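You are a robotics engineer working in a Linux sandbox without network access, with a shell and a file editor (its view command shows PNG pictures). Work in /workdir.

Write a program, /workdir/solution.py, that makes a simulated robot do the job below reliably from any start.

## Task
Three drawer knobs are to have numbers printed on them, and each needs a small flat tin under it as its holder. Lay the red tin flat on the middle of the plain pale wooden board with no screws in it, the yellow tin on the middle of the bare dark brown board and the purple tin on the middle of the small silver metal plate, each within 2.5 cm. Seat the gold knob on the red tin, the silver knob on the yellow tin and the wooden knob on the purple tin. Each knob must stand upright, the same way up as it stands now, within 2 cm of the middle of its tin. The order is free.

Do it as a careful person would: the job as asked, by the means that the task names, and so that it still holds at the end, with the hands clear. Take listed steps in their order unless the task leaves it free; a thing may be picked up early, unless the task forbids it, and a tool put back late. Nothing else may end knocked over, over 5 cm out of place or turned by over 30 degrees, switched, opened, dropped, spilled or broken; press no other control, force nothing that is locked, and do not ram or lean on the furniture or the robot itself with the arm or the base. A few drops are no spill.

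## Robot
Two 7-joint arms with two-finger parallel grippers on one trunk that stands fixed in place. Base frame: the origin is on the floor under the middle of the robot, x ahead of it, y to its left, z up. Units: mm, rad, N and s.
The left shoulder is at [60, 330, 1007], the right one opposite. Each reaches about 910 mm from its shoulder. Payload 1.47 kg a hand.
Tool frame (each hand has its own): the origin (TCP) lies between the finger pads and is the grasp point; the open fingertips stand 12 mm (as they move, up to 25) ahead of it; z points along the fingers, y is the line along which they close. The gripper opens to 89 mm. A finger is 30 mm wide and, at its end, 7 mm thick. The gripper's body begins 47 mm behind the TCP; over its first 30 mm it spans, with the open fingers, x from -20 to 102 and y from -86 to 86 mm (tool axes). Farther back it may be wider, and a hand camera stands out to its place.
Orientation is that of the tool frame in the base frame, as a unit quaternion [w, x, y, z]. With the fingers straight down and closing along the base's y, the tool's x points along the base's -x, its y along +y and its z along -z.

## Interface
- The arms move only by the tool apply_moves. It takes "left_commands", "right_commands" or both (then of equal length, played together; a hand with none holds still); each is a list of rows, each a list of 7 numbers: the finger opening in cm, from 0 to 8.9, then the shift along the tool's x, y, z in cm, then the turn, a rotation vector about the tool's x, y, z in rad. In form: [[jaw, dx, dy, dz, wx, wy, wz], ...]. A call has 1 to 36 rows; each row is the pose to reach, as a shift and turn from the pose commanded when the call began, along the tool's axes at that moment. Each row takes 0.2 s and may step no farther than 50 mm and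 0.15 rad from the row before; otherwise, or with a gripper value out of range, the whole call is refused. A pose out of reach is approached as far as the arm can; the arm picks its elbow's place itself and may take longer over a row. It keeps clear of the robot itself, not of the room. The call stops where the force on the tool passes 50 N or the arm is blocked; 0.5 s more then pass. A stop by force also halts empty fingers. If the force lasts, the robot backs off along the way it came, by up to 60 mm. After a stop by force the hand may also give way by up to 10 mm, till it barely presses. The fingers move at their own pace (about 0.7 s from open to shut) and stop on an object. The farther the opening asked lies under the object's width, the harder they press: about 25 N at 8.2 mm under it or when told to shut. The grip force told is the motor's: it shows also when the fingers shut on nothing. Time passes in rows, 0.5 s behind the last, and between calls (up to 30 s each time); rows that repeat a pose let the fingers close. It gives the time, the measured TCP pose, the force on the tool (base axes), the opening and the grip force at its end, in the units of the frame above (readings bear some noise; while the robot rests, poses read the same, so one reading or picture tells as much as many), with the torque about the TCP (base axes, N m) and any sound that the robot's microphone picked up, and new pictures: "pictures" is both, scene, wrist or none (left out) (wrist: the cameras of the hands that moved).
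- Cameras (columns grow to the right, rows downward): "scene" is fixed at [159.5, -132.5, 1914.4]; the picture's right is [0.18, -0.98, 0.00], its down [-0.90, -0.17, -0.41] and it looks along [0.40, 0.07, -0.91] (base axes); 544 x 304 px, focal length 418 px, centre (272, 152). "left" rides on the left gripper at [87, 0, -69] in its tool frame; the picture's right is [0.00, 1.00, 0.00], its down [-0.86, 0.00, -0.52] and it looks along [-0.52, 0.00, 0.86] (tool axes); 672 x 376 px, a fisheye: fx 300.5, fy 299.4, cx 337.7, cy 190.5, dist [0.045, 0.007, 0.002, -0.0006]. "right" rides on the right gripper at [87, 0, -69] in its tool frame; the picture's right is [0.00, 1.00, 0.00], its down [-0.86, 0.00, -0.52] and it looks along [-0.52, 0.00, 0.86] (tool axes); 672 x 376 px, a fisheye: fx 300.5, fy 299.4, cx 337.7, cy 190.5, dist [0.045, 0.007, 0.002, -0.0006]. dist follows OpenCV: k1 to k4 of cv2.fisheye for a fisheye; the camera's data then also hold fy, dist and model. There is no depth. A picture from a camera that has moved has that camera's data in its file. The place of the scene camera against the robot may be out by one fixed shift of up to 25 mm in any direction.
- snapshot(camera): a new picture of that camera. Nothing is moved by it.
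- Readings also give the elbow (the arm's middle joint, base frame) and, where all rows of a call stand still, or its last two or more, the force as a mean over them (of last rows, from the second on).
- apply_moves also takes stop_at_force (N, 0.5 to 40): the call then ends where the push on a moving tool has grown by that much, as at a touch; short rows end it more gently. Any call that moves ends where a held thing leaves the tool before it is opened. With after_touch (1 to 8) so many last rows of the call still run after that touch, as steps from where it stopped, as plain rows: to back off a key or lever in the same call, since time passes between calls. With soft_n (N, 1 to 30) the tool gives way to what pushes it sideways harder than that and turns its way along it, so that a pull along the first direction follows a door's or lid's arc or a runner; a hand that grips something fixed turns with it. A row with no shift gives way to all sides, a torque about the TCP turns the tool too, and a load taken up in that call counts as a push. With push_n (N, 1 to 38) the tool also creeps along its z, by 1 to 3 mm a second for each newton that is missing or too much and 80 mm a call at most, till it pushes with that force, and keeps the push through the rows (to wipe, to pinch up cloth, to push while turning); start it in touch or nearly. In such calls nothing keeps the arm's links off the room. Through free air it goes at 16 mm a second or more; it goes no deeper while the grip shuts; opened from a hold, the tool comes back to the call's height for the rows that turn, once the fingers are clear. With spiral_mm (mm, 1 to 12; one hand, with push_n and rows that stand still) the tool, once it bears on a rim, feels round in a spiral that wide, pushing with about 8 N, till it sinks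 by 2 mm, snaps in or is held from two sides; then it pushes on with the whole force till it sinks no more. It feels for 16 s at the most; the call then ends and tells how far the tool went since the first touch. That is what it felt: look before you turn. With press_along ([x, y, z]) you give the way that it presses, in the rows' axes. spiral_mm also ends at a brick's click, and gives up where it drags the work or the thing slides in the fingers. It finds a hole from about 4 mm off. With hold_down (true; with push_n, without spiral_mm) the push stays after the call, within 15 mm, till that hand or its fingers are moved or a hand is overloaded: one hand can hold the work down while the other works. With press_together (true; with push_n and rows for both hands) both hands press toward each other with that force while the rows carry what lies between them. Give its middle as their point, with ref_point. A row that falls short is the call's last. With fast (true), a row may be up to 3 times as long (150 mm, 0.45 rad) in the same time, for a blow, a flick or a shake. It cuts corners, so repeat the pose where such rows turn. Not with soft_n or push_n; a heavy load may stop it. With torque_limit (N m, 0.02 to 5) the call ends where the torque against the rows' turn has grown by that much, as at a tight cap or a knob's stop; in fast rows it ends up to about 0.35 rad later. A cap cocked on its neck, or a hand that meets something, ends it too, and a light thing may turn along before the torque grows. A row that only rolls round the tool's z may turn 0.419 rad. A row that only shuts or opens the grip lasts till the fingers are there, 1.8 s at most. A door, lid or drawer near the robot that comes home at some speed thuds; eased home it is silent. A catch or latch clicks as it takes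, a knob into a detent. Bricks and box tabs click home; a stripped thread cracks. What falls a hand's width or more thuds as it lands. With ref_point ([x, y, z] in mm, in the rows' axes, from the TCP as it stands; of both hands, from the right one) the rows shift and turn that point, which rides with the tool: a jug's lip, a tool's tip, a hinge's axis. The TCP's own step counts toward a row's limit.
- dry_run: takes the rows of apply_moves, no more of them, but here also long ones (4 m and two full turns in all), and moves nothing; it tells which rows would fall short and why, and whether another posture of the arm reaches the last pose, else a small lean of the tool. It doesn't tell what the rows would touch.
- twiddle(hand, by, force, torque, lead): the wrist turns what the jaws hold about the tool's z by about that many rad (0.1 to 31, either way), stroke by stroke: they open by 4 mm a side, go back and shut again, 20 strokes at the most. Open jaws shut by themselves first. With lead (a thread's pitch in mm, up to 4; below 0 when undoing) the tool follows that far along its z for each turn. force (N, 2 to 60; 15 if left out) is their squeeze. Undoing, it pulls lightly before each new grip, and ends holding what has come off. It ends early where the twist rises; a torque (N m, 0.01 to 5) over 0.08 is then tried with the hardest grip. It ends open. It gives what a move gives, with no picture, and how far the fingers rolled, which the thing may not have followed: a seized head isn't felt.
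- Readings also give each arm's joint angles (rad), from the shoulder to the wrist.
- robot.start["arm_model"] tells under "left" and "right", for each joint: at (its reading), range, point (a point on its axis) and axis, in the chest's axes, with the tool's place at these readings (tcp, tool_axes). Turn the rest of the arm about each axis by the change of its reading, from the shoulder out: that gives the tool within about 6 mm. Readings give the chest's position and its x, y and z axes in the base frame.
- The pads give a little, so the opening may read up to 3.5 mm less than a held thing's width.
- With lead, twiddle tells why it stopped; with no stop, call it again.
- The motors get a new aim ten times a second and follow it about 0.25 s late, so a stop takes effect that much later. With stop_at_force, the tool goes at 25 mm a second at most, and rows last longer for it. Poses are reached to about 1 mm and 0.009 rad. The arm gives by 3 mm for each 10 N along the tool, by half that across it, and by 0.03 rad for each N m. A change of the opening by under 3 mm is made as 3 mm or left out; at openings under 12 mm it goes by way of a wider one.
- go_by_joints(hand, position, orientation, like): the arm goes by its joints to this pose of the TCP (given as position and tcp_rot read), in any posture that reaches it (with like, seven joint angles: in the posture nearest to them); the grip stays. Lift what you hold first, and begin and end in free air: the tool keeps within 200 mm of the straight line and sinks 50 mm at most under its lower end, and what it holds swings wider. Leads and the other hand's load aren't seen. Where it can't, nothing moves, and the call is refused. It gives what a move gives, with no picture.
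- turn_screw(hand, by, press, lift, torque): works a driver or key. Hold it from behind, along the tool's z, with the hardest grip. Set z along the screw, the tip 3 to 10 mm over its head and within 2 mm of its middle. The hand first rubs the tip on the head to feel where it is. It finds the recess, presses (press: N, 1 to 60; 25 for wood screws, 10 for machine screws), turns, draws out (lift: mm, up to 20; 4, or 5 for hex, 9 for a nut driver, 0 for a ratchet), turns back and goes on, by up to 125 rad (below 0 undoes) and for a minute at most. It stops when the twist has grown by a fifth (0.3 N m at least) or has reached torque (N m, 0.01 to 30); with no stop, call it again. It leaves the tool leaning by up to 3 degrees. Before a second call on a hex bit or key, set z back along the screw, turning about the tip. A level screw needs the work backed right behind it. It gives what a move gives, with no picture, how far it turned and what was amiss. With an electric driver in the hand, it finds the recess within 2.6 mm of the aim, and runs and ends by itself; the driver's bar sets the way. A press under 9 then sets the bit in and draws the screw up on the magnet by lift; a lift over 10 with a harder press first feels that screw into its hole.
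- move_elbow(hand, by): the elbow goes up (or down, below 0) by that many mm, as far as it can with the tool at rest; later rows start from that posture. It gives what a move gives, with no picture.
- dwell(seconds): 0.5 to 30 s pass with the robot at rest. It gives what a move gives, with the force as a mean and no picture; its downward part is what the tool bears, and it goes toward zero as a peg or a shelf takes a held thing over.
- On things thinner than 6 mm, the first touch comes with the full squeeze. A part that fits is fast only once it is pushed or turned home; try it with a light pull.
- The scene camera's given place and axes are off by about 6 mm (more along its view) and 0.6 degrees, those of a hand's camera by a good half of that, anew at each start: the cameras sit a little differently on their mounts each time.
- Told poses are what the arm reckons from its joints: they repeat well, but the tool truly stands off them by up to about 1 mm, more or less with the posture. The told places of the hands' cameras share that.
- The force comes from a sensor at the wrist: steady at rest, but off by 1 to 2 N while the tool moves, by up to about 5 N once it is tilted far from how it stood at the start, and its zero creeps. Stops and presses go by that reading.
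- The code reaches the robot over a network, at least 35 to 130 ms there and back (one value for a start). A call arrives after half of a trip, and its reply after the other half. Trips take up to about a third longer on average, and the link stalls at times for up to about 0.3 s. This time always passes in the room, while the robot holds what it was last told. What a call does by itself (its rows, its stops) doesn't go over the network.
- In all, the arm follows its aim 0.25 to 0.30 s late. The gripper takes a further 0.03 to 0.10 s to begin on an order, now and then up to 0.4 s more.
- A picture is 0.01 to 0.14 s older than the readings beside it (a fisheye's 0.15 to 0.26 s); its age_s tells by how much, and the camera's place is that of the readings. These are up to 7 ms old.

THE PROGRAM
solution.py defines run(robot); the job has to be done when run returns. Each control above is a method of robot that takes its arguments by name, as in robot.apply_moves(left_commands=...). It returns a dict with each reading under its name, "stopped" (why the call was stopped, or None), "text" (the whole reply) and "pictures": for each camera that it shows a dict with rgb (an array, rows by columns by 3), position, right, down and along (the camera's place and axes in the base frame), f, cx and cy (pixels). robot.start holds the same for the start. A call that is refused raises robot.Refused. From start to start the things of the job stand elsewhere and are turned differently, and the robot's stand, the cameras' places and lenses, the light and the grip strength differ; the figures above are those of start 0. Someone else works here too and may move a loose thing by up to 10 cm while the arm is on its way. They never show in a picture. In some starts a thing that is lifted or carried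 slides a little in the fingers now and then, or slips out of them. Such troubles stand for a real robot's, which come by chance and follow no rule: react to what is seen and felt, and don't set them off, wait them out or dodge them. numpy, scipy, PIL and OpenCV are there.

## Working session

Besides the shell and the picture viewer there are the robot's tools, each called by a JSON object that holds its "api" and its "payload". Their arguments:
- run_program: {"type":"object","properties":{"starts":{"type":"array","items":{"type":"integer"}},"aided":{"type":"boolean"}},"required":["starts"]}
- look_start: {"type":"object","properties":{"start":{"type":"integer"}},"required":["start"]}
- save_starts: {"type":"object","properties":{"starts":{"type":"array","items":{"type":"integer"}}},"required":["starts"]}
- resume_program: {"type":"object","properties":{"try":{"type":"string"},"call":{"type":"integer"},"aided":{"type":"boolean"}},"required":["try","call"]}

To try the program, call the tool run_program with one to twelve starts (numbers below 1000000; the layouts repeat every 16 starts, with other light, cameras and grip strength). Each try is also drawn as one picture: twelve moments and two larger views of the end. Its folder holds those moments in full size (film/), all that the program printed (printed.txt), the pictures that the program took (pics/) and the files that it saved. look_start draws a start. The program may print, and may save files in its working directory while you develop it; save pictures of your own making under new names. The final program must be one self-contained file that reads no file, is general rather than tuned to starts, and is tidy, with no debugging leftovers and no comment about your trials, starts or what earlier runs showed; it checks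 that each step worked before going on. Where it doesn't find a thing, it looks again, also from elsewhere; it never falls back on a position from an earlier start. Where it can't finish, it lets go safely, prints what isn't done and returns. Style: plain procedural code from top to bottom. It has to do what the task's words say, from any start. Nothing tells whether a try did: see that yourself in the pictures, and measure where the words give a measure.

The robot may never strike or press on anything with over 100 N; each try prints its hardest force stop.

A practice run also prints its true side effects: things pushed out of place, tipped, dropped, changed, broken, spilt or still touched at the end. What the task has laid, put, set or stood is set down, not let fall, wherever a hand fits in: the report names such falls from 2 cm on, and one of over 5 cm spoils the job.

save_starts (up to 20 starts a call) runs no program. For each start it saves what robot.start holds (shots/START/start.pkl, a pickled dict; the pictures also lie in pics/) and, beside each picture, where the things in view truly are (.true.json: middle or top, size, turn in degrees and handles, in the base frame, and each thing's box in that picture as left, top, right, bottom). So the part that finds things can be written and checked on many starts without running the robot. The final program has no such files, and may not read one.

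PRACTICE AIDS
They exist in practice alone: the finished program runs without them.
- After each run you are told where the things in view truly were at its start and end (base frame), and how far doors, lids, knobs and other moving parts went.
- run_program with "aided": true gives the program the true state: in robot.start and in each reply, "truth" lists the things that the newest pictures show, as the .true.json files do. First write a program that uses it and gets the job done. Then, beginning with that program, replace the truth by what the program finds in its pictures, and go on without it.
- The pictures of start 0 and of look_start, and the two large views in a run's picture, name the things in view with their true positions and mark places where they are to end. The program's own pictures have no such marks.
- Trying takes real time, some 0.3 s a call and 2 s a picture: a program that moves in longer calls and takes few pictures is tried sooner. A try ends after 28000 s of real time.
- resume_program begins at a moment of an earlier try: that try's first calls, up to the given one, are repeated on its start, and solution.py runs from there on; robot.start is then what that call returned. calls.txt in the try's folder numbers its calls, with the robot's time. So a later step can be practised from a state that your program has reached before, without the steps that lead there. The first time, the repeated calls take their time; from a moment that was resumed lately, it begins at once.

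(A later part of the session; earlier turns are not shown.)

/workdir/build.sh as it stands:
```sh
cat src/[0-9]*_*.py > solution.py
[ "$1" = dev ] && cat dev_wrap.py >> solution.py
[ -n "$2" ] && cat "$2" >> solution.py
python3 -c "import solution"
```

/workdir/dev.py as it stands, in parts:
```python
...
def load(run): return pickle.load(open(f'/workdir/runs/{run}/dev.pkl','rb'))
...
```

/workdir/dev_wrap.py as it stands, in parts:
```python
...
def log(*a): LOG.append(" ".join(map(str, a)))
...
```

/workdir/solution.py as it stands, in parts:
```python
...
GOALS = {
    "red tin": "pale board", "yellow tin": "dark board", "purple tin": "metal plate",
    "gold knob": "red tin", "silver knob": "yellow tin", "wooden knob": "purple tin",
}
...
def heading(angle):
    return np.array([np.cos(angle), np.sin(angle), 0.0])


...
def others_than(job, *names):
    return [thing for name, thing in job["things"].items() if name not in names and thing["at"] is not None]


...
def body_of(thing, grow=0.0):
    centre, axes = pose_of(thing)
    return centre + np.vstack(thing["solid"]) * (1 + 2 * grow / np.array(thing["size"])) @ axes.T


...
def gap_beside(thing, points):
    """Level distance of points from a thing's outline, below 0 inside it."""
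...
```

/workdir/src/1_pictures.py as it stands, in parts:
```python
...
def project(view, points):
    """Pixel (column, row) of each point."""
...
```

View /workdir/runs/017_start210/film.png

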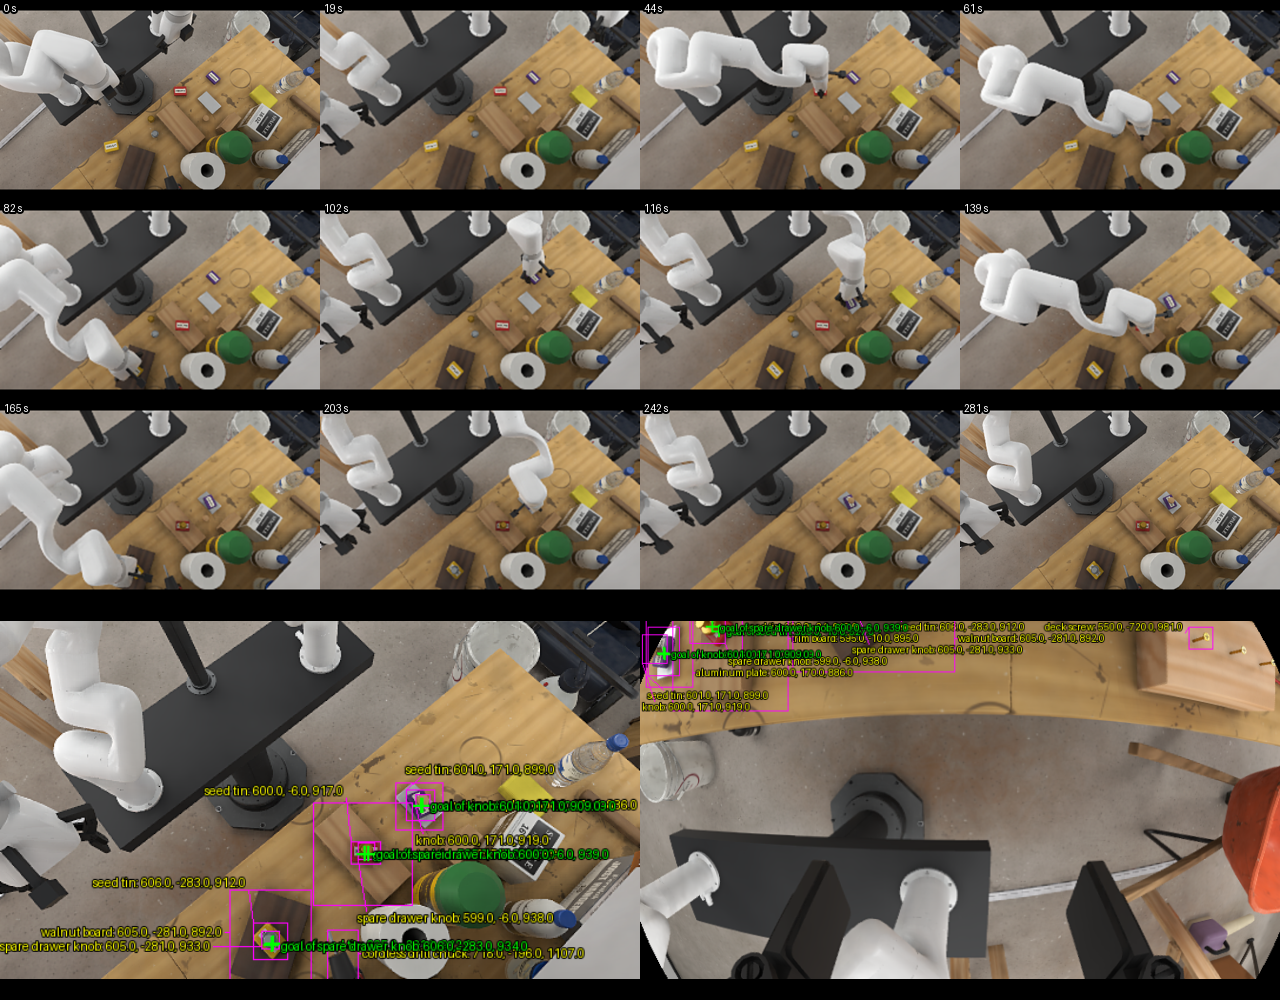

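{"api": "run_program", "payload": {"starts": [216,217,218,219,220,221,222,223], "aided": false}}

```text
start 216: the program ran to its end; ended at 302 s after 165 calls; force stops 0; side effects: none; picture: runs/018_start216/film.png
truly, at the start (base frame, mm): seed tin middle [560.0, -20.0, 887.0], turned 0.0 degrees; trim board middle [693.0, -60.0, 895.0], turned 0.0 degrees; spare drawer knob middle [667.0, -191.0, 894.0], turned 121.0 degrees; seed tin middle [576.0, -438.0, 887.0], turned 127.0 degrees; walnut board middle [708.0, -421.0, 892.0], turned -104.0 degrees; spare drawer knob middle [722.0, -251.0, 894.0], turned 163.0 degrees; seed tin middle [727.0, 231.0, 887.0], turned 7.0 degrees; aluminum plate middle [613.0, 264.0, 886.0], turned -114.0 degrees; knob middle [644.0, 47.0, 893.0], turned -153.0 degrees
truly, at the end (base frame, mm): seed tin middle [692.0, -60.0, 917.0], turned -32.0 degrees; trim board middle [693.0, -60.0, 895.0], turned 0.0 degrees; spare drawer knob middle [691.0, -59.0, 938.0], turned 131.0 degrees; seed tin middle [708.0, -423.0, 912.0], turned 142.0 degrees; walnut board middle [708.0, -421.0, 892.0], turned -104.0 degrees; spare drawer knob middle [708.0, -423.0, 933.0], turned 179.0 degrees; seed tin middle [613.0, 263.0, 899.0], turned -52.0 degrees; aluminum plate middle [613.0, 264.0, 886.0], turned -114.0 degrees; knob middle [614.0, 264.0, 919.0], turned -135.0 degrees
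truly, parts that move: lawn mower safety bail turns from 0 (shut) to 28 (open) degrees: -0 at the start, -0 to -0 on the way, -0 at the end; cordless drill chuck turns from 0 (shut) to 360 (open) degrees: 0 at the start, 0 to 0 on the way, 0 at the end; cordless drill direction switch turns from -28 (shut) to 28 (open) degrees: -28 at the start, -28 to -28 on the way, -28 at the end; deck screw slides from 0 (shut) to 27 (open) mm: 0 at the start, 0 to 0 on the way, 0 at the end; cordless drill trigger slides from 0 (shut) to 8 (open) mm: -0 at the start, -0 to -0 on the way, -0 at the end

start 217: the program ran to its end; ended at 260 s after 138 calls; force stops 0; side effects: none; picture: runs/018_start217/film.png
truly, at the start (base frame, mm): seed tin middle [510.0, 80.0, 887.0], turned 0.0 degrees; trim board middle [643.0, 40.0, 895.0], turned 0.0 degrees; spare drawer knob middle [543.0, -61.0, 894.0], turned -113.0 degrees; seed tin middle [530.0, -270.0, 887.0], turned 0.0 degrees; walnut board middle [698.0, -422.0, 892.0], turned -83.0 degrees; spare drawer knob middle [698.0, -101.0, 894.0], turned 35.0 degrees; seed tin middle [649.0, 377.0, 887.0], turned -62.0 degrees; aluminum plate middle [557.0, 326.0, 886.0], turned 87.0 degrees; knob middle [507.0, 215.0, 893.0], turned 21.0 degrees; cordless drill chuck middle [768.0, -146.0, 1107.0], turned to 0.0 degrees (shut 0.0, open 360.0)
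truly, at the end (base frame, mm): seed tin middle [642.0, 38.0, 917.0], turned -25.0 degrees; trim board middle [643.0, 40.0, 895.0], turned 0.0 degrees; spare drawer knob middle [642.0, 38.0, 938.0], turned -108.0 degrees; seed tin middle [697.0, -423.0, 912.0], turned -83.0 degrees; walnut board middle [698.0, -422.0, 892.0], turned -84.0 degrees; spare drawer knob middle [697.0, -424.0, 933.0], turned -5.0 degrees; seed tin middle [557.0, 325.0, 899.0], turned -90.0 degrees; aluminum plate middle [557.0, 326.0, 886.0], turned 87.0 degrees; knob middle [560.0, 323.0, 919.0], turned 37.0 degrees; deck screw middle [600.0, -670.0, 981.0], slid to 0.0 (shut 0.0, open 27.0)
truly, parts that move: cordless drill chuck turns from 0 (shut) to 360 (open) degrees: 0 at the start, 0 to 0 on the way, 0 at the end; deck screw slides from 0 (shut) to 27 (open) mm: 0 at the start, 0 to 0 on the way, 0 at the end; cordless drill trigger slides from 0 (shut) to 8 (open) mm: -0 at the start, -0 to -0 on the way, -0 at the end; cordless drill direction switch turns from -28 (shut) to 28 (open) degrees: -28 at the start, -28 to -28 on the way, -28 at the end

start 218: the program ran to its end; ended at 265 s after 139 calls; force stops 0; side effects: none; picture: runs/018_start218/film.png
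truly, at the start (base frame, mm): seed tin middle [460.0, -20.0, 887.0], turned 0.0 degrees; trim board middle [593.0, -60.0, 895.0], turned 0.0 degrees; spare drawer knob middle [548.0, -172.0, 894.0], turned -8.0 degrees; seed tin middle [502.0, -448.0, 887.0], turned 164.0 degrees; walnut board middle [648.0, -389.0, 892.0], turned 94.0 degrees; spare drawer knob middle [476.0, -348.0, 894.0], turned -159.0 degrees; seed tin middle [643.0, 259.0, 887.0], turned -121.0 degrees; aluminum plate middle [631.0, 86.0, 886.0], turned 95.0 degrees; knob middle [479.0, 103.0, 893.0], turned -83.0 degrees; cordless drill chuck middle [718.0, -246.0, 1107.0], turned to 0.0 degrees (shut 0.0, open 360.0); wood block middle [725.0, 100.0, 925.0], turned -85.0 degrees; wipes tub cap middle [780.0, 0.0, 1103.0], turned -80.0 degrees; wipes tub middle [780.0, 0.0, 975.0], turned -80.0 degrees
truly, at the end (base frame, mm): seed tin middle [593.0, -60.0, 917.0], turned -36.0 degrees; trim board middle [593.0, -60.0, 895.0], turned 0.0 degrees; spare drawer knob middle [593.0, -60.0, 938.0], turned 121.0 degrees; seed tin middle [648.0, -390.0, 912.0], turned 99.0 degrees; walnut board middle [648.0, -389.0, 892.0], turned 94.0 degrees; spare drawer knob middle [649.0, -390.0, 933.0], turned -179.0 degrees; seed tin middle [631.0, 87.0, 899.0], turned -113.0 degrees; aluminum plate middle [631.0, 86.0, 886.0], turned 95.0 degrees; knob middle [631.0, 85.0, 919.0], turned -18.0 degrees; cordless drill chuck middle [718.0, -246.0, 1107.0], turned to 0.0 degrees (shut 0.0, open 360.0); lid middle [770.0, 430.0, 1090.0], turned -90.0 degrees
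truly, parts that move: cordless drill chuck turns from 0 (shut) to 360 (open) degrees: 0 at the start, 0 to 0 on the way, 0 at the end; lawn mower safety bail turns from 0 (shut) to 28 (open) degrees: -0 at the start, -0 to -0 on the way, -0 at the end; cordless drill direction switch turns from -28 (shut) to 28 (open) degrees: -28 at the start, -28 to -28 on the way, -28 at the end; deck screw slides from 0 (shut) to 27 (open) mm: 0 at the start, 0 to 0 on the way, 0 at the end; cordless drill trigger slides from 0 (shut) to 8 (open) mm: -0 at the start, -0 to -0 on the way, -0 at the end

start 219: the program ran to its end; ended at 432 s after 238 calls; force stops 0; side effects: none; picture: runs/018_start219/film.png
truly, at the start (base frame, mm): seed tin middle [375.0, 346.0, 887.0], turned 45.0 degrees; trim board middle [533.0, 371.0, 895.0], turned 143.0 degrees; spare drawer knob middle [479.0, 243.0, 894.0], turned 48.0 degrees; seed tin middle [653.0, 78.0, 887.0], turned 172.0 degrees; walnut board middle [744.0, 212.0, 892.0], turned -46.0 degrees; spare drawer knob middle [637.0, 165.0, 894.0], turned -178.0 degrees; seed tin middle [342.0, 668.0, 887.0], turned -48.0 degrees; aluminum plate middle [404.0, 525.0, 886.0], turned 7.0 degrees; knob middle [349.0, 433.0, 893.0], turned 80.0 degrees; wipes tub cap middle [587.0, 587.0, 1103.0], turned -35.0 degrees; wood block middle [477.0, 619.0, 925.0], turned -40.0 degrees; wipes tub middle [587.0, 587.0, 975.0], turned -35.0 degrees; paper towel roll middle [668.0, 477.0, 1015.0], turned 45.0 degrees; cordless drill chuck middle [717.0, 369.0, 1107.0], turned to 0.0 degrees (shut 0.0, open 360.0); spackle box middle [467.0, 750.0, 935.0], turned -35.0 degrees
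truly, at the end (base frame, mm): seed tin middle [531.0, 369.0, 917.0], turned -115.0 degrees; trim board middle [533.0, 371.0, 895.0], turned 143.0 degrees; spare drawer knob middle [531.0, 369.0, 938.0], turned -150.0 degrees; seed tin middle [742.0, 211.0, 912.0], turned 170.0 degrees; walnut board middle [744.0, 212.0, 892.0], turned -47.0 degrees; spare drawer knob middle [742.0, 210.0, 933.0], turned -145.0 degrees; seed tin middle [402.0, 522.0, 899.0], turned -14.0 degrees; aluminum plate middle [404.0, 525.0, 886.0], turned 7.0 degrees; knob middle [400.0, 520.0, 919.0], turned 30.0 degrees; wipes tub cap middle [587.0, 587.0, 1103.0], turned -35.0 degrees; wood block middle [477.0, 619.0, 925.0], turned -40.0 degrees; wipes tub middle [587.0, 587.0, 975.0], turned -35.0 degrees; paper towel roll middle [668.0, 477.0, 1015.0], turned 45.0 degrees; cordless drill chuck middle [717.0, 369.0, 1107.0], turned to 0.0 degrees (shut 0.0, open 360.0)
truly, parts that move: cordless drill chuck turns from 0 (shut) to 360 (open) degrees: 0 at the start, 0 to 0 on the way, 0 at the end; lawn mower safety bail turns from 0 (shut) to 28 (open) degrees: -0 at the start, -0 to -0 on the way, -0 at the end; cordless drill direction switch turns from -28 (shut) to 28 (open) degrees: -28 at the start, -28 to -28 on the way, -28 at the end; cordless drill trigger slides from 0 (shut) to 8 (open) mm: -0 at the start, -0 to -0 on the way, -0 at the end; counter cupboard door turns from 0 (shut) to 105 (open) degrees: 0 at the start, 0 to 0 on the way, 0 at the end

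start 220: the program ran to its end; ended at 234 s after 135 calls; force stops 0; side effects: none; picture: runs/018_start220/film.png
truly, at the start (base frame, mm): seed tin middle [501.0, -15.0, 887.0], turned 53.0 degrees; trim board middle [617.0, -16.0, 895.0], turned 86.0 degrees; spare drawer knob middle [524.0, -101.0, 894.0], turned -109.0 degrees; seed tin middle [491.0, -396.0, 887.0], turned -44.0 degrees; walnut board middle [610.0, -260.0, 892.0], turned 0.0 degrees; spare drawer knob middle [479.0, -282.0, 894.0], turned -156.0 degrees; seed tin middle [672.0, 296.0, 887.0], turned -60.0 degrees; aluminum plate middle [600.0, 170.0, 886.0], turned 0.0 degrees; knob middle [493.0, 131.0, 893.0], turned 20.0 degrees; cordless drill chuck middle [718.0, -196.0, 1107.0], turned to 0.0 degrees (shut 0.0, open 360.0); paper towel roll middle [760.0, -85.0, 1015.0], turned 0.0 degrees; cordless drill middle [808.0, -229.0, 1040.0], turned -110.0 degrees; wipes tub cap middle [780.0, 50.0, 1103.0], turned -80.0 degrees; wood block middle [725.0, 150.0, 925.0], turned -85.0 degrees
truly, at the end (base frame, mm): seed tin middle [617.0, -15.0, 917.0], turned 28.0 degrees; trim board middle [617.0, -16.0, 895.0], turned 86.0 degrees; spare drawer knob middle [616.0, -15.0, 938.0], turned -154.0 degrees; seed tin middle [609.0, -261.0, 912.0], turned -83.0 degrees; walnut board middle [610.0, -260.0, 892.0], turned 0.0 degrees; spare drawer knob middle [608.0, -262.0, 933.0], turned 160.0 degrees; seed tin middle [598.0, 172.0, 899.0], turned -138.0 degrees; aluminum plate middle [600.0, 170.0, 886.0], turned 0.0 degrees; knob middle [599.0, 173.0, 919.0], turned 17.0 degrees; cordless drill chuck middle [718.0, -196.0, 1107.0], turned to 0.0 degrees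 (shut 0.0, open 360.0); deck screw middle [550.0, -720.0, 981.0], slid to 0.0 (shut 0.0, open 27.0)
truly, parts that move: cordless drill chuck turns from 0 (shut) to 360 (open) degrees: 0 at the start, 0 to 0 on the way, 0 at the end; deck screw slides from 0 (shut) to 27 (open) mm: 0 at the start, 0 to 0 on the way, 0 at the end; lawn mower safety bail turns from 0 (shut) to 28 (open) degrees: -0 at the start, -0 to -0 on the way, -0 at the end; cordless drill trigger slides from 0 (shut) to 8 (open) mm: -0 at the start, -0 to -0 on the way, -0 at the end; cordless drill direction switch turns from -28 (shut) to 28 (open) degrees: -28 at the start, -28 to -28 on the way, -28 at the end

start 221: the program ran to its end; ended at 241 s after 134 calls; force stops 0; side effects: none; picture: runs/018_start221/film.png
truly, at the start (base frame, mm): seed tin middle [517.0, 54.0, 887.0], turned 123.0 degrees; trim board middle [643.0, -60.0, 895.0], turned 0.0 degrees; spare drawer knob middle [533.0, -152.0, 894.0], turned 87.0 degrees; seed tin middle [563.0, -454.0, 887.0], turned 104.0 degrees; walnut board middle [660.0, -310.0, 892.0], turned 0.0 degrees; spare drawer knob middle [570.0, -210.0, 894.0], turned 137.0 degrees; seed tin middle [575.0, 393.0, 887.0], turned -16.0 degrees; aluminum plate middle [537.0, 235.0, 886.0], turned -101.0 degrees; knob middle [605.0, 54.0, 893.0], turned 16.0 degrees; cordless drill chuck middle [768.0, -246.0, 1107.0], turned to 0.0 degrees (shut 0.0, open 360.0)
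truly, at the end (base frame, mm): seed tin middle [642.0, -59.0, 917.0], turned 115.0 degrees; trim board middle [643.0, -60.0, 895.0], turned 0.0 degrees; spare drawer knob middle [640.0, -59.0, 938.0], turned 113.0 degrees; seed tin middle [660.0, -310.0, 912.0], turned 48.0 degrees; walnut board middle [660.0, -310.0, 892.0], turned 0.0 degrees; spare drawer knob middle [660.0, -309.0, 933.0], turned 40.0 degrees; seed tin middle [538.0, 235.0, 899.0], turned -12.0 degrees; aluminum plate middle [537.0, 235.0, 886.0], turned -101.0 degrees; knob middle [537.0, 234.0, 919.0], turned 31.0 degrees
truly, parts that move: cordless drill chuck turns from 0 (shut) to 360 (open) degrees: 0 at the start, 0 to 0 on the way, 0 at the end; lawn mower safety bail turns from 0 (shut) to 28 (open) degrees: -0 at the start, -0 to -0 on the way, -0 at the end; cordless drill direction switch turns from -28 (shut) to 28 (open) degrees: -28 at the start, -28 to -28 on the way, -28 at the end; deck screw slides from 0 (shut) to 27 (open) mm: 0 at the start, 0 to 0 on the way, 0 at the end; cordless drill trigger slides from 0 (shut) to 8 (open) mm: -0 at the start, -0 to -0 on the way, -0 at the end

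start 222: the program ran to its end; ended at 424 s after 224 calls; force stops 0; side effects: none; picture: runs/018_start222/film.png
truly, at the start (base frame, mm): seed tin middle [510.0, 30.0, 887.0], turned 0.0 degrees; trim board middle [643.0, -10.0, 895.0], turned 0.0 degrees; spare drawer knob middle [581.0, 116.0, 894.0], turned -67.0 degrees; seed tin middle [602.0, -399.0, 887.0], turned 85.0 degrees; walnut board middle [666.0, -273.0, 892.0], turned -20.0 degrees; spare drawer knob middle [530.0, -200.0, 894.0], turned 0.0 degrees; seed tin middle [572.0, 323.0, 887.0], turned -73.0 degrees; aluminum plate middle [673.0, 195.0, 886.0], turned 15.0 degrees; knob middle [500.0, 169.0, 893.0], turned 15.0 degrees; cordless drill chuck middle [768.0, -196.0, 1107.0], turned to 0.0 degrees (shut 0.0, open 360.0)
truly, at the end (base frame, mm): seed tin middle [642.0, -11.0, 917.0], turned 29.0 degrees; trim board middle [643.0, -10.0, 895.0], turned 0.0 degrees; spare drawer knob middle [642.0, -11.0, 938.0], turned -63.0 degrees; seed tin middle [666.0, -273.0, 912.0], turned -145.0 degrees; walnut board middle [666.0, -273.0, 892.0], turned -20.0 degrees; spare drawer knob middle [667.0, -274.0, 933.0], turned -55.0 degrees; seed tin middle [660.0, 196.0, 899.0], turned -26.0 degrees; aluminum plate middle [673.0, 195.0, 886.0], turned 15.0 degrees; knob middle [660.0, 196.0, 919.0], turned -7.0 degrees
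truly, parts that move: cordless drill chuck turns from 0 (shut) to 360 (open) degrees: 0 at the start, 0 to 0 on the way, 0 at the end; lawn mower safety bail turns from 0 (shut) to 28 (open) degrees: -0 at the start, -0 to -0 on the way, -0 at the end; cordless drill trigger slides from 0 (shut) to 8 (open) mm: -0 at the start, -0 to -0 on the way, -0 at the end; cordless drill direction switch turns from -28 (shut) to 28 (open) degrees: -28 at the start, -28 to -28 on the way, -28 at the end; deck screw slides from 0 (shut) to 27 (open) mm: 0 at the start, 0 to 0 on the way, 0 at the end

start 223: the program ran to its end; ended at 300 s after 165 calls; force stops 0; side effects: none; picture: runs/018_start223/film.png
truly, at the start (base frame, mm): seed tin middle [495.0, -22.0, 887.0], turned 135.0 degrees; trim board middle [621.0, -97.0, 895.0], turned -83.0 degrees; spare drawer knob middle [509.0, -136.0, 894.0], turned -153.0 degrees; seed tin middle [471.0, -337.0, 887.0], turned 28.0 degrees; walnut board middle [598.0, -365.0, 892.0], turned 96.0 degrees; spare drawer knob middle [446.0, -205.0, 894.0], turned 89.0 degrees; seed tin middle [618.0, 167.0, 887.0], turned -25.0 degrees; aluminum plate middle [496.0, 178.0, 886.0], turned -107.0 degrees; knob middle [509.0, 67.0, 893.0], turned 155.0 degrees; cordless drill chuck middle [718.0, -246.0, 1107.0], turned to 0.0 degrees (shut 0.0, open 360.0); wood block middle [725.0, 100.0, 925.0], turned -85.0 degrees; wipes tub cap middle [780.0, 0.0, 1103.0], turned -80.0 degrees; wipes tub middle [780.0, 0.0, 975.0], turned -80.0 degrees
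truly, at the end (base frame, mm): seed tin middle [619.0, -97.0, 917.0], turned 52.0 degrees; trim board middle [621.0, -97.0, 895.0], turned -83.0 degrees; spare drawer knob middle [619.0, -97.0, 938.0], turned -171.0 degrees; seed tin middle [598.0, -365.0, 912.0], turned 71.0 degrees; walnut board middle [598.0, -365.0, 892.0], turned 95.0 degrees; spare drawer knob middle [599.0, -365.0, 933.0], turned 23.0 degrees; seed tin middle [497.0, 178.0, 899.0], turned -41.0 degrees; aluminum plate middle [496.0, 178.0, 886.0], turned -107.0 degrees; knob middle [499.0, 175.0, 919.0], turned 167.0 degrees; cordless drill chuck middle [718.0, -246.0, 1107.0], turned to 0.0 degrees (shut 0.0, open 360.0); lid middle [770.0, 430.0, 1090.0], turned -90.0 degrees
truly, parts that move: cordless drill chuck turns from 0 (shut) to 360 (open) degrees: 0 at the start, 0 to 0 on the way, 0 at the end; lawn mower safety bail turns from 0 (shut) to 28 (open) degrees: -0 at the start, -0 to -0 on the way, -0 at the end; cordless drill direction switch turns from -28 (shut) to 28 (open) degrees: -28 at the start, -28 to -28 on the way, -28 at the end; deck screw slides from 0 (shut) to 27 (open) mm: 0 at the start, 0 to 0 on the way, 0 at the end; cordless drill trigger slides from 0 (shut) to 8 (open) mm: -0 at the start, -0 to -0 on the way, -0 at the end
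```

```bash
cd /workdir && cat > retry.py <<'E'
"""montage of the close pictures round each mid-job survey of unaided runs"""
import sys,glob,json,cv2,numpy as np
rows=[]
for run in sorted(sum([glob.glob(f'/workdir/runs/{a}*') for a in sys.argv[1:]],[])):
    P=[p for p in sorted(glob.glob(run+'/pics/*.png')) if not p.split('/')[-1].startswith('000')]
    high=[json.load(open(p[:-4]+'.json'))['position'][2]>1230 for p in P]
    starts=[i for i in range(1,len(P)) if high[i] and not high[i-1]]
    print(run.split('/')[-1],len(P),'mid-job surveys at',starts[:-1])
    for i in starts[:-1]:
        ims=[]
        for k in (i-3,i-2,i-1,i+7):
            im=cv2.resize(cv2.imread(P[min(k,len(P)-1)]),(448,250)); cv2.putText(im,run[-3:]+' #%d'%k,(5,20),0,.6,(0,0,255),2); ims.append(im)
        rows.append(np.hstack(ims))
if rows: cv2.imwrite('/workdir/v/t.png',np.vstack(rows))
E
python3 retry.py 017
```

```text
017_start208 38 mid-job surveys at []
017_start209 49 mid-job surveys at [16]
017_start210 48 mid-job surveys at [31]
017_start211 49 mid-job surveys at [8]
017_start212 38 mid-job surveys at []
017_start213 38 mid-job surveys at []
017_start214 38 mid-job surveys at []
017_start215 38 mid-job surveys at []
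```

```bash
cd /workdir; python3 retry.py 017 018; cp v/t.png v/retries.png; for d in runs/018_*; do wc -c < $d/printed.txt; done | tr '\n' ' '
cat > ends.py <<'E'
"""first and last close-up of every stack in the unaided runs"""
import glob,json,cv2,numpy as np,solution as S
B={208:[(643,40),(676,-434),(609,271)],209:[(652,46),(655,-299),(583,352)],210:[(595,-10),(605,-281),(600,170)],211:[(593,-10),(600,-294),(601,145)],
212:[(643,-10),(676,-282),(530,240)],213:[(593,-10),(606,-429),(600,170)],214:[(643,-10),(633,-421),(730,284)],215:[(593,-10),(610,-260),(557,177)],
216:[(693,-60),(708,-421),(613,264)],217:[(643,40),(698,-422),(557,326)],218:[(593,-60),(648,-389),(631,86)],219:[(533,371),(744,212),(404,525)],
220:[(617,-16),(610,-260),(600,170)],221:[(643,-60),(660,-310),(537,235)],222:[(643,-10),(666,-273),(665,195)],223:[(621,-97),(598,-365),(496,178)]}
tiles=[]
for s,b in B.items():
    run=glob.glob(f'runs/01[78]_start{s}')[0]; P=sorted(glob.glob(run+'/pics/*.png')); row=[]
    for (x,y),z in zip(b,(938,933,919)):
        for p in P[::-1]:
            v={k:(np.array(a) if isinstance(a,list) else a) for k,a in json.load(open(p[:-4]+'.json')).items()}
            d=np.linalg.norm(v['position']-[x,y,z]); px=S.project(v,[x,y,z])
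            if d<200 and abs(px[0]-336)<70 and 40<px[1]<330: break
        c=cv2.getRectSubPix(cv2.imread(p),(130,130),tuple(map(float,px))); c=cv2.resize(c,(160,160),interpolation=cv2.INTER_CUBIC); row.append(c)
    t=np.hstack(row); cv2.putText(t,str(s),(3,16),0,.6,(255,255,255),2); tiles.append(t)
tiles+=[np.zeros_like(tiles[0])]*2
cv2.imwrite('v/ends.png',np.vstack([np.hstack(tiles[i:i+3]) for i in range(0,18,3)]))
E
python3 ends.py
```

```text
017_start208 38 mid-job surveys at []
017_start209 49 mid-job surveys at [16]
017_start210 48 mid-job surveys at [31]
017_start211 49 mid-job surveys at [8]
017_start212 38 mid-job surveys at []
017_start213 38 mid-job surveys at []
017_start214 38 mid-job surveys at []
017_start215 38 mid-job surveys at []
018_start216 49 mid-job surveys at [8]
018_start217 38 mid-job surveys at []
018_start218 38 mid-job surveys at []
018_start219 79 mid-job surveys at [8, 19, 38, 50]
018_start220 38 mid-job surveys at []
018_start221 38 mid-job surveys at []
018_start222 69 mid-job surveys at [12, 27, 40]
018_start223 49 mid-job surveys at [20]
0 0 0 0 0 0 0 0 
```

View /workdir/v/ends.png

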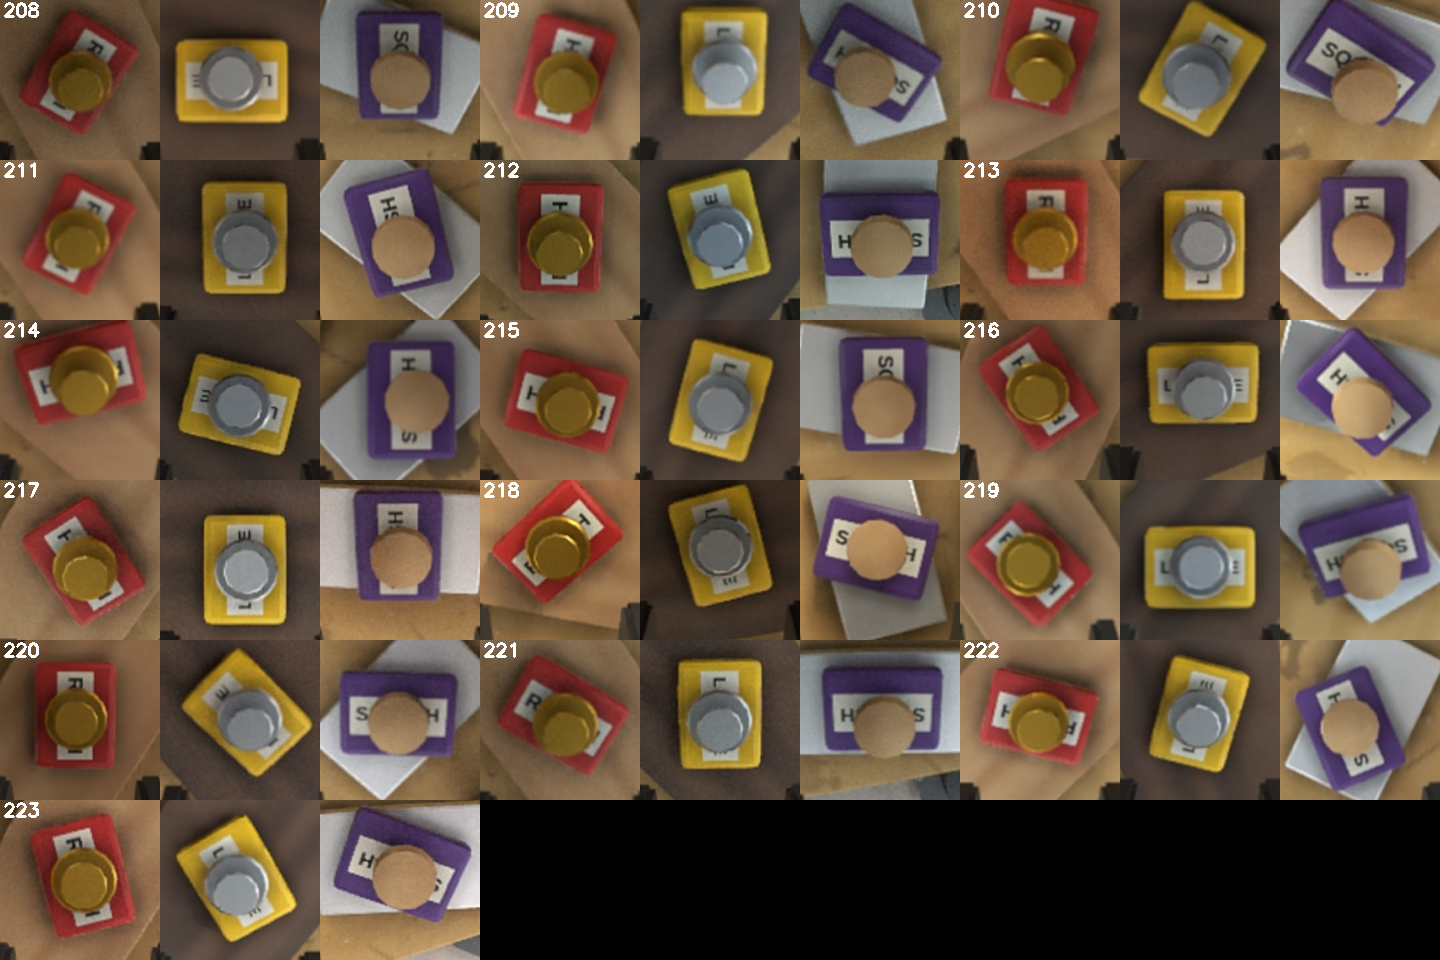

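View /workdir/v/retries.png

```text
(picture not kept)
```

```bash
cd /workdir && python3 - <<'E'
import glob
for s,idx in {209:[16],211:[8],216:[8],219:[8,19,38,50],222:[12,27,40],223:[20],212:[8]}.items():
    L=[l.split() for l in open(glob.glob(f'runs/01[78]_start{s}')[0]+'/calls.txt')]
    snaps=[i for i,l in enumerate(L) if l[3]=='snapshot']
    for k in idx:
        a,b=snaps[k-1],snaps[k]
        print(s,k,'calls',L[a][0],'-',L[b][0],[round(float(L[i][1])-float(L[i-1][1]),1) for i in range(a+1,b)])
E
```

```text
209 16 calls 55 - 64 [2.0, 2.2, 1.8, 1.4, 2.1, 1.9, 1.9, 3.6]
211 8 calls 22 - 30 [1.8, 2.4, 1.6, 1.4, 1.9, 1.8, 3.9]
216 8 calls 21 - 29 [1.7, 2.2, 1.6, 1.6, 1.8, 1.8, 4.4]
219 8 calls 20 - 28 [1.7, 2.4, 1.6, 1.3, 1.8, 1.9, 4.1]
219 19 calls 48 - 57 [1.7, 2.4, 1.7, 1.2, 1.8, 1.8, 5.5, 2.4]
219 38 calls 111 - 120 [1.7, 2.4, 1.7, 1.4, 1.7, 1.9, 1.8, 3.0]
219 50 calls 147 - 152 [2.5, 1.8, 1.8, 4.3]
222 12 calls 37 - 45 [1.8, 2.2, 1.6, 1.4, 1.8, 1.8, 3.2]
222 27 calls 87 - 96 [1.7, 2.5, 1.4, 1.4, 1.6, 1.8, 1.8, 2.7]
222 40 calls 127 - 133 [1.5, 2.3, 1.8, 1.8, 4.9]
223 20 calls 71 - 79 [1.7, 2.4, 1.7, 1.3, 1.7, 1.8, 4.7]
212 8 calls 21 - 27 [1.9, 2.5, 1.6, 1.5, 3.5]
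```

```bash
cd /workdir && cp solution.py final_16of16.py && cat > exp_move.py <<'E'

# ---- experiment: the remembered place of a thing (or of its board) is 6-10 cm off, as if it had been moved
_rng = np.random.default_rng()
_pick = pick
def _shift(job, name):
    thing = job["things"][name]; true = thing["at"].copy()
    for _ in range(400):
        at = true + heading(_rng.uniform(0, 6.28)) * _rng.uniform(60, 100)
        outline = body_of(dict(thing, at=at))
        depth = outline @ heading(job["inward"]) - job["edge"]
        if depth.min() > 0 and depth.max() < 270 and all(gap_beside(o, outline).min() > 8 for o in others_than(job, name)):
            thing["at"] = at; log("SHIFTED", name, true.round(), "believed", at.round()); return
def pick(job, name):
    if job["things"][name]["tries"] == 1:
        _shift(job, name)
        if "tin" in name: _shift(job, GOALS[name])
    return _pick(job, name)
E
sh build.sh dev exp_move.py && tail -3 solution.py
```

```text
        _shift(job, name)
        if "tin" in name: _shift(job, GOALS[name])
    return _pick(job, name)
```

{"api": "run_program", "payload": {"starts": [224,228,229,235], "aided": true}}

```text
start 224: the program ran to its end; ended at 449 s after 230 calls; force stops 0; side effects: none; picture: runs/019_start224/film.png
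truly, at the start (base frame, mm): seed tin middle [510.0, 80.0, 887.0], turned 0.0 degrees; trim board middle [643.0, 40.0, 895.0], turned 0.0 degrees; spare drawer knob middle [670.0, 134.0, 894.0], turned -10.0 degrees; seed tin middle [612.0, -248.0, 887.0], turned 89.0 degrees; walnut board middle [676.0, -434.0, 892.0], turned -114.0 degrees; spare drawer knob middle [677.0, -178.0, 894.0], turned -53.0 degrees; seed tin middle [636.0, 376.0, 887.0], turned 104.0 degrees; aluminum plate middle [609.0, 271.0, 886.0], turned 61.0 degrees; knob middle [543.0, 168.0, 893.0], turned 99.0 degrees; cordless drill chuck middle [768.0, -146.0, 1107.0], turned to 0.0 degrees (shut 0.0, open 360.0)
truly, at the end (base frame, mm): seed tin middle [642.0, 39.0, 917.0], turned 64.0 degrees; trim board middle [643.0, 40.0, 895.0], turned 0.0 degrees; spare drawer knob middle [642.0, 38.0, 938.0], turned 25.0 degrees; seed tin middle [677.0, -434.0, 912.0], turned 170.0 degrees; walnut board middle [676.0, -434.0, 892.0], turned -114.0 degrees; spare drawer knob middle [677.0, -435.0, 933.0], turned -24.0 degrees; seed tin middle [609.0, 270.0, 899.0], turned 84.0 degrees; aluminum plate middle [609.0, 271.0, 886.0], turned 61.0 degrees; knob middle [609.0, 269.0, 919.0], turned 111.0 degrees; deck screw middle [600.0, -670.0, 981.0], slid to 0.0 (shut 0.0, open 27.0)
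truly, parts that move: cordless drill chuck turns from 0 (shut) to 360 (open) degrees: 0 at the start, 0 to 0 on the way, 0 at the end; deck screw slides from 0 (shut) to 27 (open) mm: 0 at the start, 0 to 0 on the way, 0 at the end; cordless drill trigger slides from 0 (shut) to 8 (open) mm: -0 at the start, -0 to -0 on the way, -0 at the end; cordless drill direction switch turns from -28 (shut) to 28 (open) degrees: -28 at the start, -28 to -28 on the way, -28 at the end

start 228: the program ran to its end; ended at 306 s after 173 calls; force stops 0; side effects: none; picture: runs/019_start228/film.png
truly, at the start (base frame, mm): seed tin middle [590.0, 78.0, 887.0], turned -92.0 degrees; trim board middle [643.0, -10.0, 895.0], turned 0.0 degrees; spare drawer knob middle [628.0, -141.0, 894.0], turned 37.0 degrees; seed tin middle [519.0, -439.0, 887.0], turned -176.0 degrees; walnut board middle [676.0, -282.0, 892.0], turned 91.0 degrees; spare drawer knob middle [532.0, -226.0, 894.0], turned -129.0 degrees; seed tin middle [649.0, 326.0, 887.0], turned 2.0 degrees; aluminum plate middle [530.0, 240.0, 886.0], turned -13.0 degrees; knob middle [503.0, 151.0, 893.0], turned 36.0 degrees; cordless drill chuck middle [768.0, -196.0, 1107.0], turned to 0.0 degrees (shut 0.0, open 360.0)
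truly, at the end (base frame, mm): seed tin middle [642.0, -10.0, 917.0], turned -152.0 degrees; trim board middle [643.0, -10.0, 895.0], turned 0.0 degrees; spare drawer knob middle [641.0, -11.0, 938.0], turned 33.0 degrees; seed tin middle [674.0, -281.0, 912.0], turned -115.0 degrees; walnut board middle [676.0, -282.0, 892.0], turned 91.0 degrees; spare drawer knob middle [675.0, -281.0, 933.0], turned -166.0 degrees; seed tin middle [529.0, 239.0, 899.0], turned -11.0 degrees; aluminum plate middle [530.0, 240.0, 886.0], turned -13.0 degrees; knob middle [529.0, 237.0, 919.0], turned 47.0 degrees
truly, parts that move: cordless drill chuck turns from 0 (shut) to 360 (open) degrees: 0 at the start, 0 to 0 on the way, 0 at the end; cordless drill trigger slides from 0 (shut) to 8 (open) mm: -0 at the start, -0 to -0 on the way, -0 at the end; cordless drill direction switch turns from -28 (shut) to 28 (open) degrees: -28 at the start, -28 to -28 on the way, -28 at the end; deck screw slides from 0 (shut) to 27 (open) mm: 0 at the start, 0 to 0 on the way, 0 at the end

start 229: the program ran to its end; ended at 280 s after 159 calls; force stops 0; side effects: none; picture: runs/019_start229/film.png
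truly, at the start (base frame, mm): seed tin middle [465.0, 105.0, 887.0], turned 76.0 degrees; trim board middle [593.0, -10.0, 895.0], turned 0.0 degrees; spare drawer knob middle [611.0, -101.0, 894.0], turned 114.0 degrees; seed tin middle [484.0, -413.0, 887.0], turned -75.0 degrees; walnut board middle [606.0, -429.0, 892.0], turned -82.0 degrees; spare drawer knob middle [451.0, -189.0, 894.0], turned -122.0 degrees; seed tin middle [669.0, 283.0, 887.0], turned -15.0 degrees; aluminum plate middle [600.0, 170.0, 886.0], turned 0.0 degrees; knob middle [576.0, 105.0, 893.0], turned 0.0 degrees; cordless drill chuck middle [718.0, -196.0, 1107.0], turned to 0.0 degrees (shut 0.0, open 360.0); wipes tub cap middle [780.0, 50.0, 1103.0], turned -80.0 degrees; wood block middle [725.0, 150.0, 925.0], turned -85.0 degrees; paper towel roll middle [760.0, -85.0, 1015.0], turned 0.0 degrees
truly, at the end (base frame, mm): seed tin middle [589.0, -50.0, 917.0], turned 54.0 degrees; trim board middle [591.0, -50.0, 895.0], turned 19.0 degrees; spare drawer knob middle [589.0, -50.0, 938.0], turned 145.0 degrees; seed tin middle [605.0, -429.0, 912.0], turned -40.0 degrees; walnut board middle [606.0, -429.0, 892.0], turned -82.0 degrees; spare drawer knob middle [605.0, -429.0, 933.0], turned -121.0 degrees; seed tin middle [598.0, 171.0, 899.0], turned -47.0 degrees; aluminum plate middle [600.0, 170.0, 886.0], turned 0.0 degrees; knob middle [597.0, 170.0, 919.0], turned -12.0 degrees; cordless drill chuck middle [718.0, -196.0, 1107.0], turned to 0.0 degrees (shut 0.0, open 360.0); deck screw middle [550.0, -720.0, 981.0], slid to 0.0 (shut 0.0, open 27.0)
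truly, parts that move: cordless drill chuck turns from 0 (shut) to 360 (open) degrees: 0 at the start, 0 to 0 on the way, 0 at the end; deck screw slides from 0 (shut) to 27 (open) mm: 0 at the start, 0 to 0 on the way, 0 at the end; lawn mower safety bail turns from 0 (shut) to 28 (open) degrees: -0 at the start, -0 to -0 on the way, -0 at the end; cordless drill trigger slides from 0 (shut) to 8 (open) mm: -0 at the start, -0 to -0 on the way, -0 at the end; cordless drill direction switch turns from -28 (shut) to 28 (open) degrees: -28 at the start, -28 to -28 on the way, -28 at the end

start 235: the program ran to its end; ended at 312 s after 175 calls; force stops 0; side effects: none; picture: runs/019_start235/film.png
truly, at the start (base frame, mm): seed tin middle [375.0, 346.0, 887.0], turned 45.0 degrees; trim board middle [533.0, 370.0, 895.0], turned 143.0 degrees; spare drawer knob middle [479.0, 242.0, 894.0], turned 48.0 degrees; seed tin middle [653.0, 78.0, 887.0], turned 172.0 degrees; walnut board middle [744.0, 212.0, 892.0], turned -47.0 degrees; spare drawer knob middle [637.0, 165.0, 894.0], turned -178.0 degrees; seed tin middle [342.0, 668.0, 887.0], turned -48.0 degrees; aluminum plate middle [404.0, 525.0, 886.0], turned 7.0 degrees; knob middle [349.0, 433.0, 893.0], turned 80.0 degrees; wipes tub cap middle [587.0, 587.0, 1103.0], turned -35.0 degrees; wood block middle [477.0, 619.0, 925.0], turned -40.0 degrees; wipes tub middle [587.0, 587.0, 975.0], turned -35.0 degrees; paper towel roll middle [668.0, 477.0, 1015.0], turned 45.0 degrees; spackle box middle [467.0, 749.0, 935.0], turned -35.0 degrees; cordless drill chuck middle [717.0, 369.0, 1107.0], turned to 0.0 degrees (shut 0.0, open 360.0); thinner bottle cap middle [615.0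, 764.0, 1064.0], turned -45.0 degrees
truly, at the end (base frame, mm): seed tin middle [532.0, 368.0, 917.0], turned 19.0 degrees; trim board middle [533.0, 370.0, 895.0], turned 143.0 degrees; spare drawer knob middle [532.0, 371.0, 938.0], turned -147.0 degrees; seed tin middle [745.0, 212.0, 912.0], turned -130.0 degrees; walnut board middle [744.0, 212.0, 892.0], turned -47.0 degrees; spare drawer knob middle [747.0, 213.0, 933.0], turned -128.0 degrees; seed tin middle [403.0, 525.0, 899.0], turned -15.0 degrees; aluminum plate middle [404.0, 525.0, 886.0], turned 7.0 degrees; knob middle [403.0, 525.0, 919.0], turned 46.0 degrees; wipes tub cap middle [587.0, 587.0, 1103.0], turned -35.0 degrees; wood block middle [477.0, 619.0, 925.0], turned -40.0 degrees; wipes tub middle [587.0, 587.0, 975.0], turned -35.0 degrees; paper towel roll middle [668.0, 477.0, 1015.0], turned 45.0 degrees; cordless drill chuck middle [717.0, 369.0, 1107.0], turned to 0.0 degrees (shut 0.0, open 360.0)
truly, parts that move: cordless drill chuck turns from 0 (shut) to 360 (open) degrees: 0 at the start, 0 to 0 on the way, 0 at the end; lawn mower safety bail turns from 0 (shut) to 28 (open) degrees: -0 at the start, -0 to -0 on the way, -0 at the end; cordless drill direction switch turns from -28 (shut) to 28 (open) degrees: -28 at the start, -28 to -28 on the way, -28 at the end; cordless drill trigger slides from 0 (shut) to 8 (open) mm: -0 at the start, -0 to -0 on the way, -0 at the end; counter cupboard door turns from 0 (shut) to 105 (open) degrees: 0 at the start, 0 to 0 on the way, 0 at the end
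```

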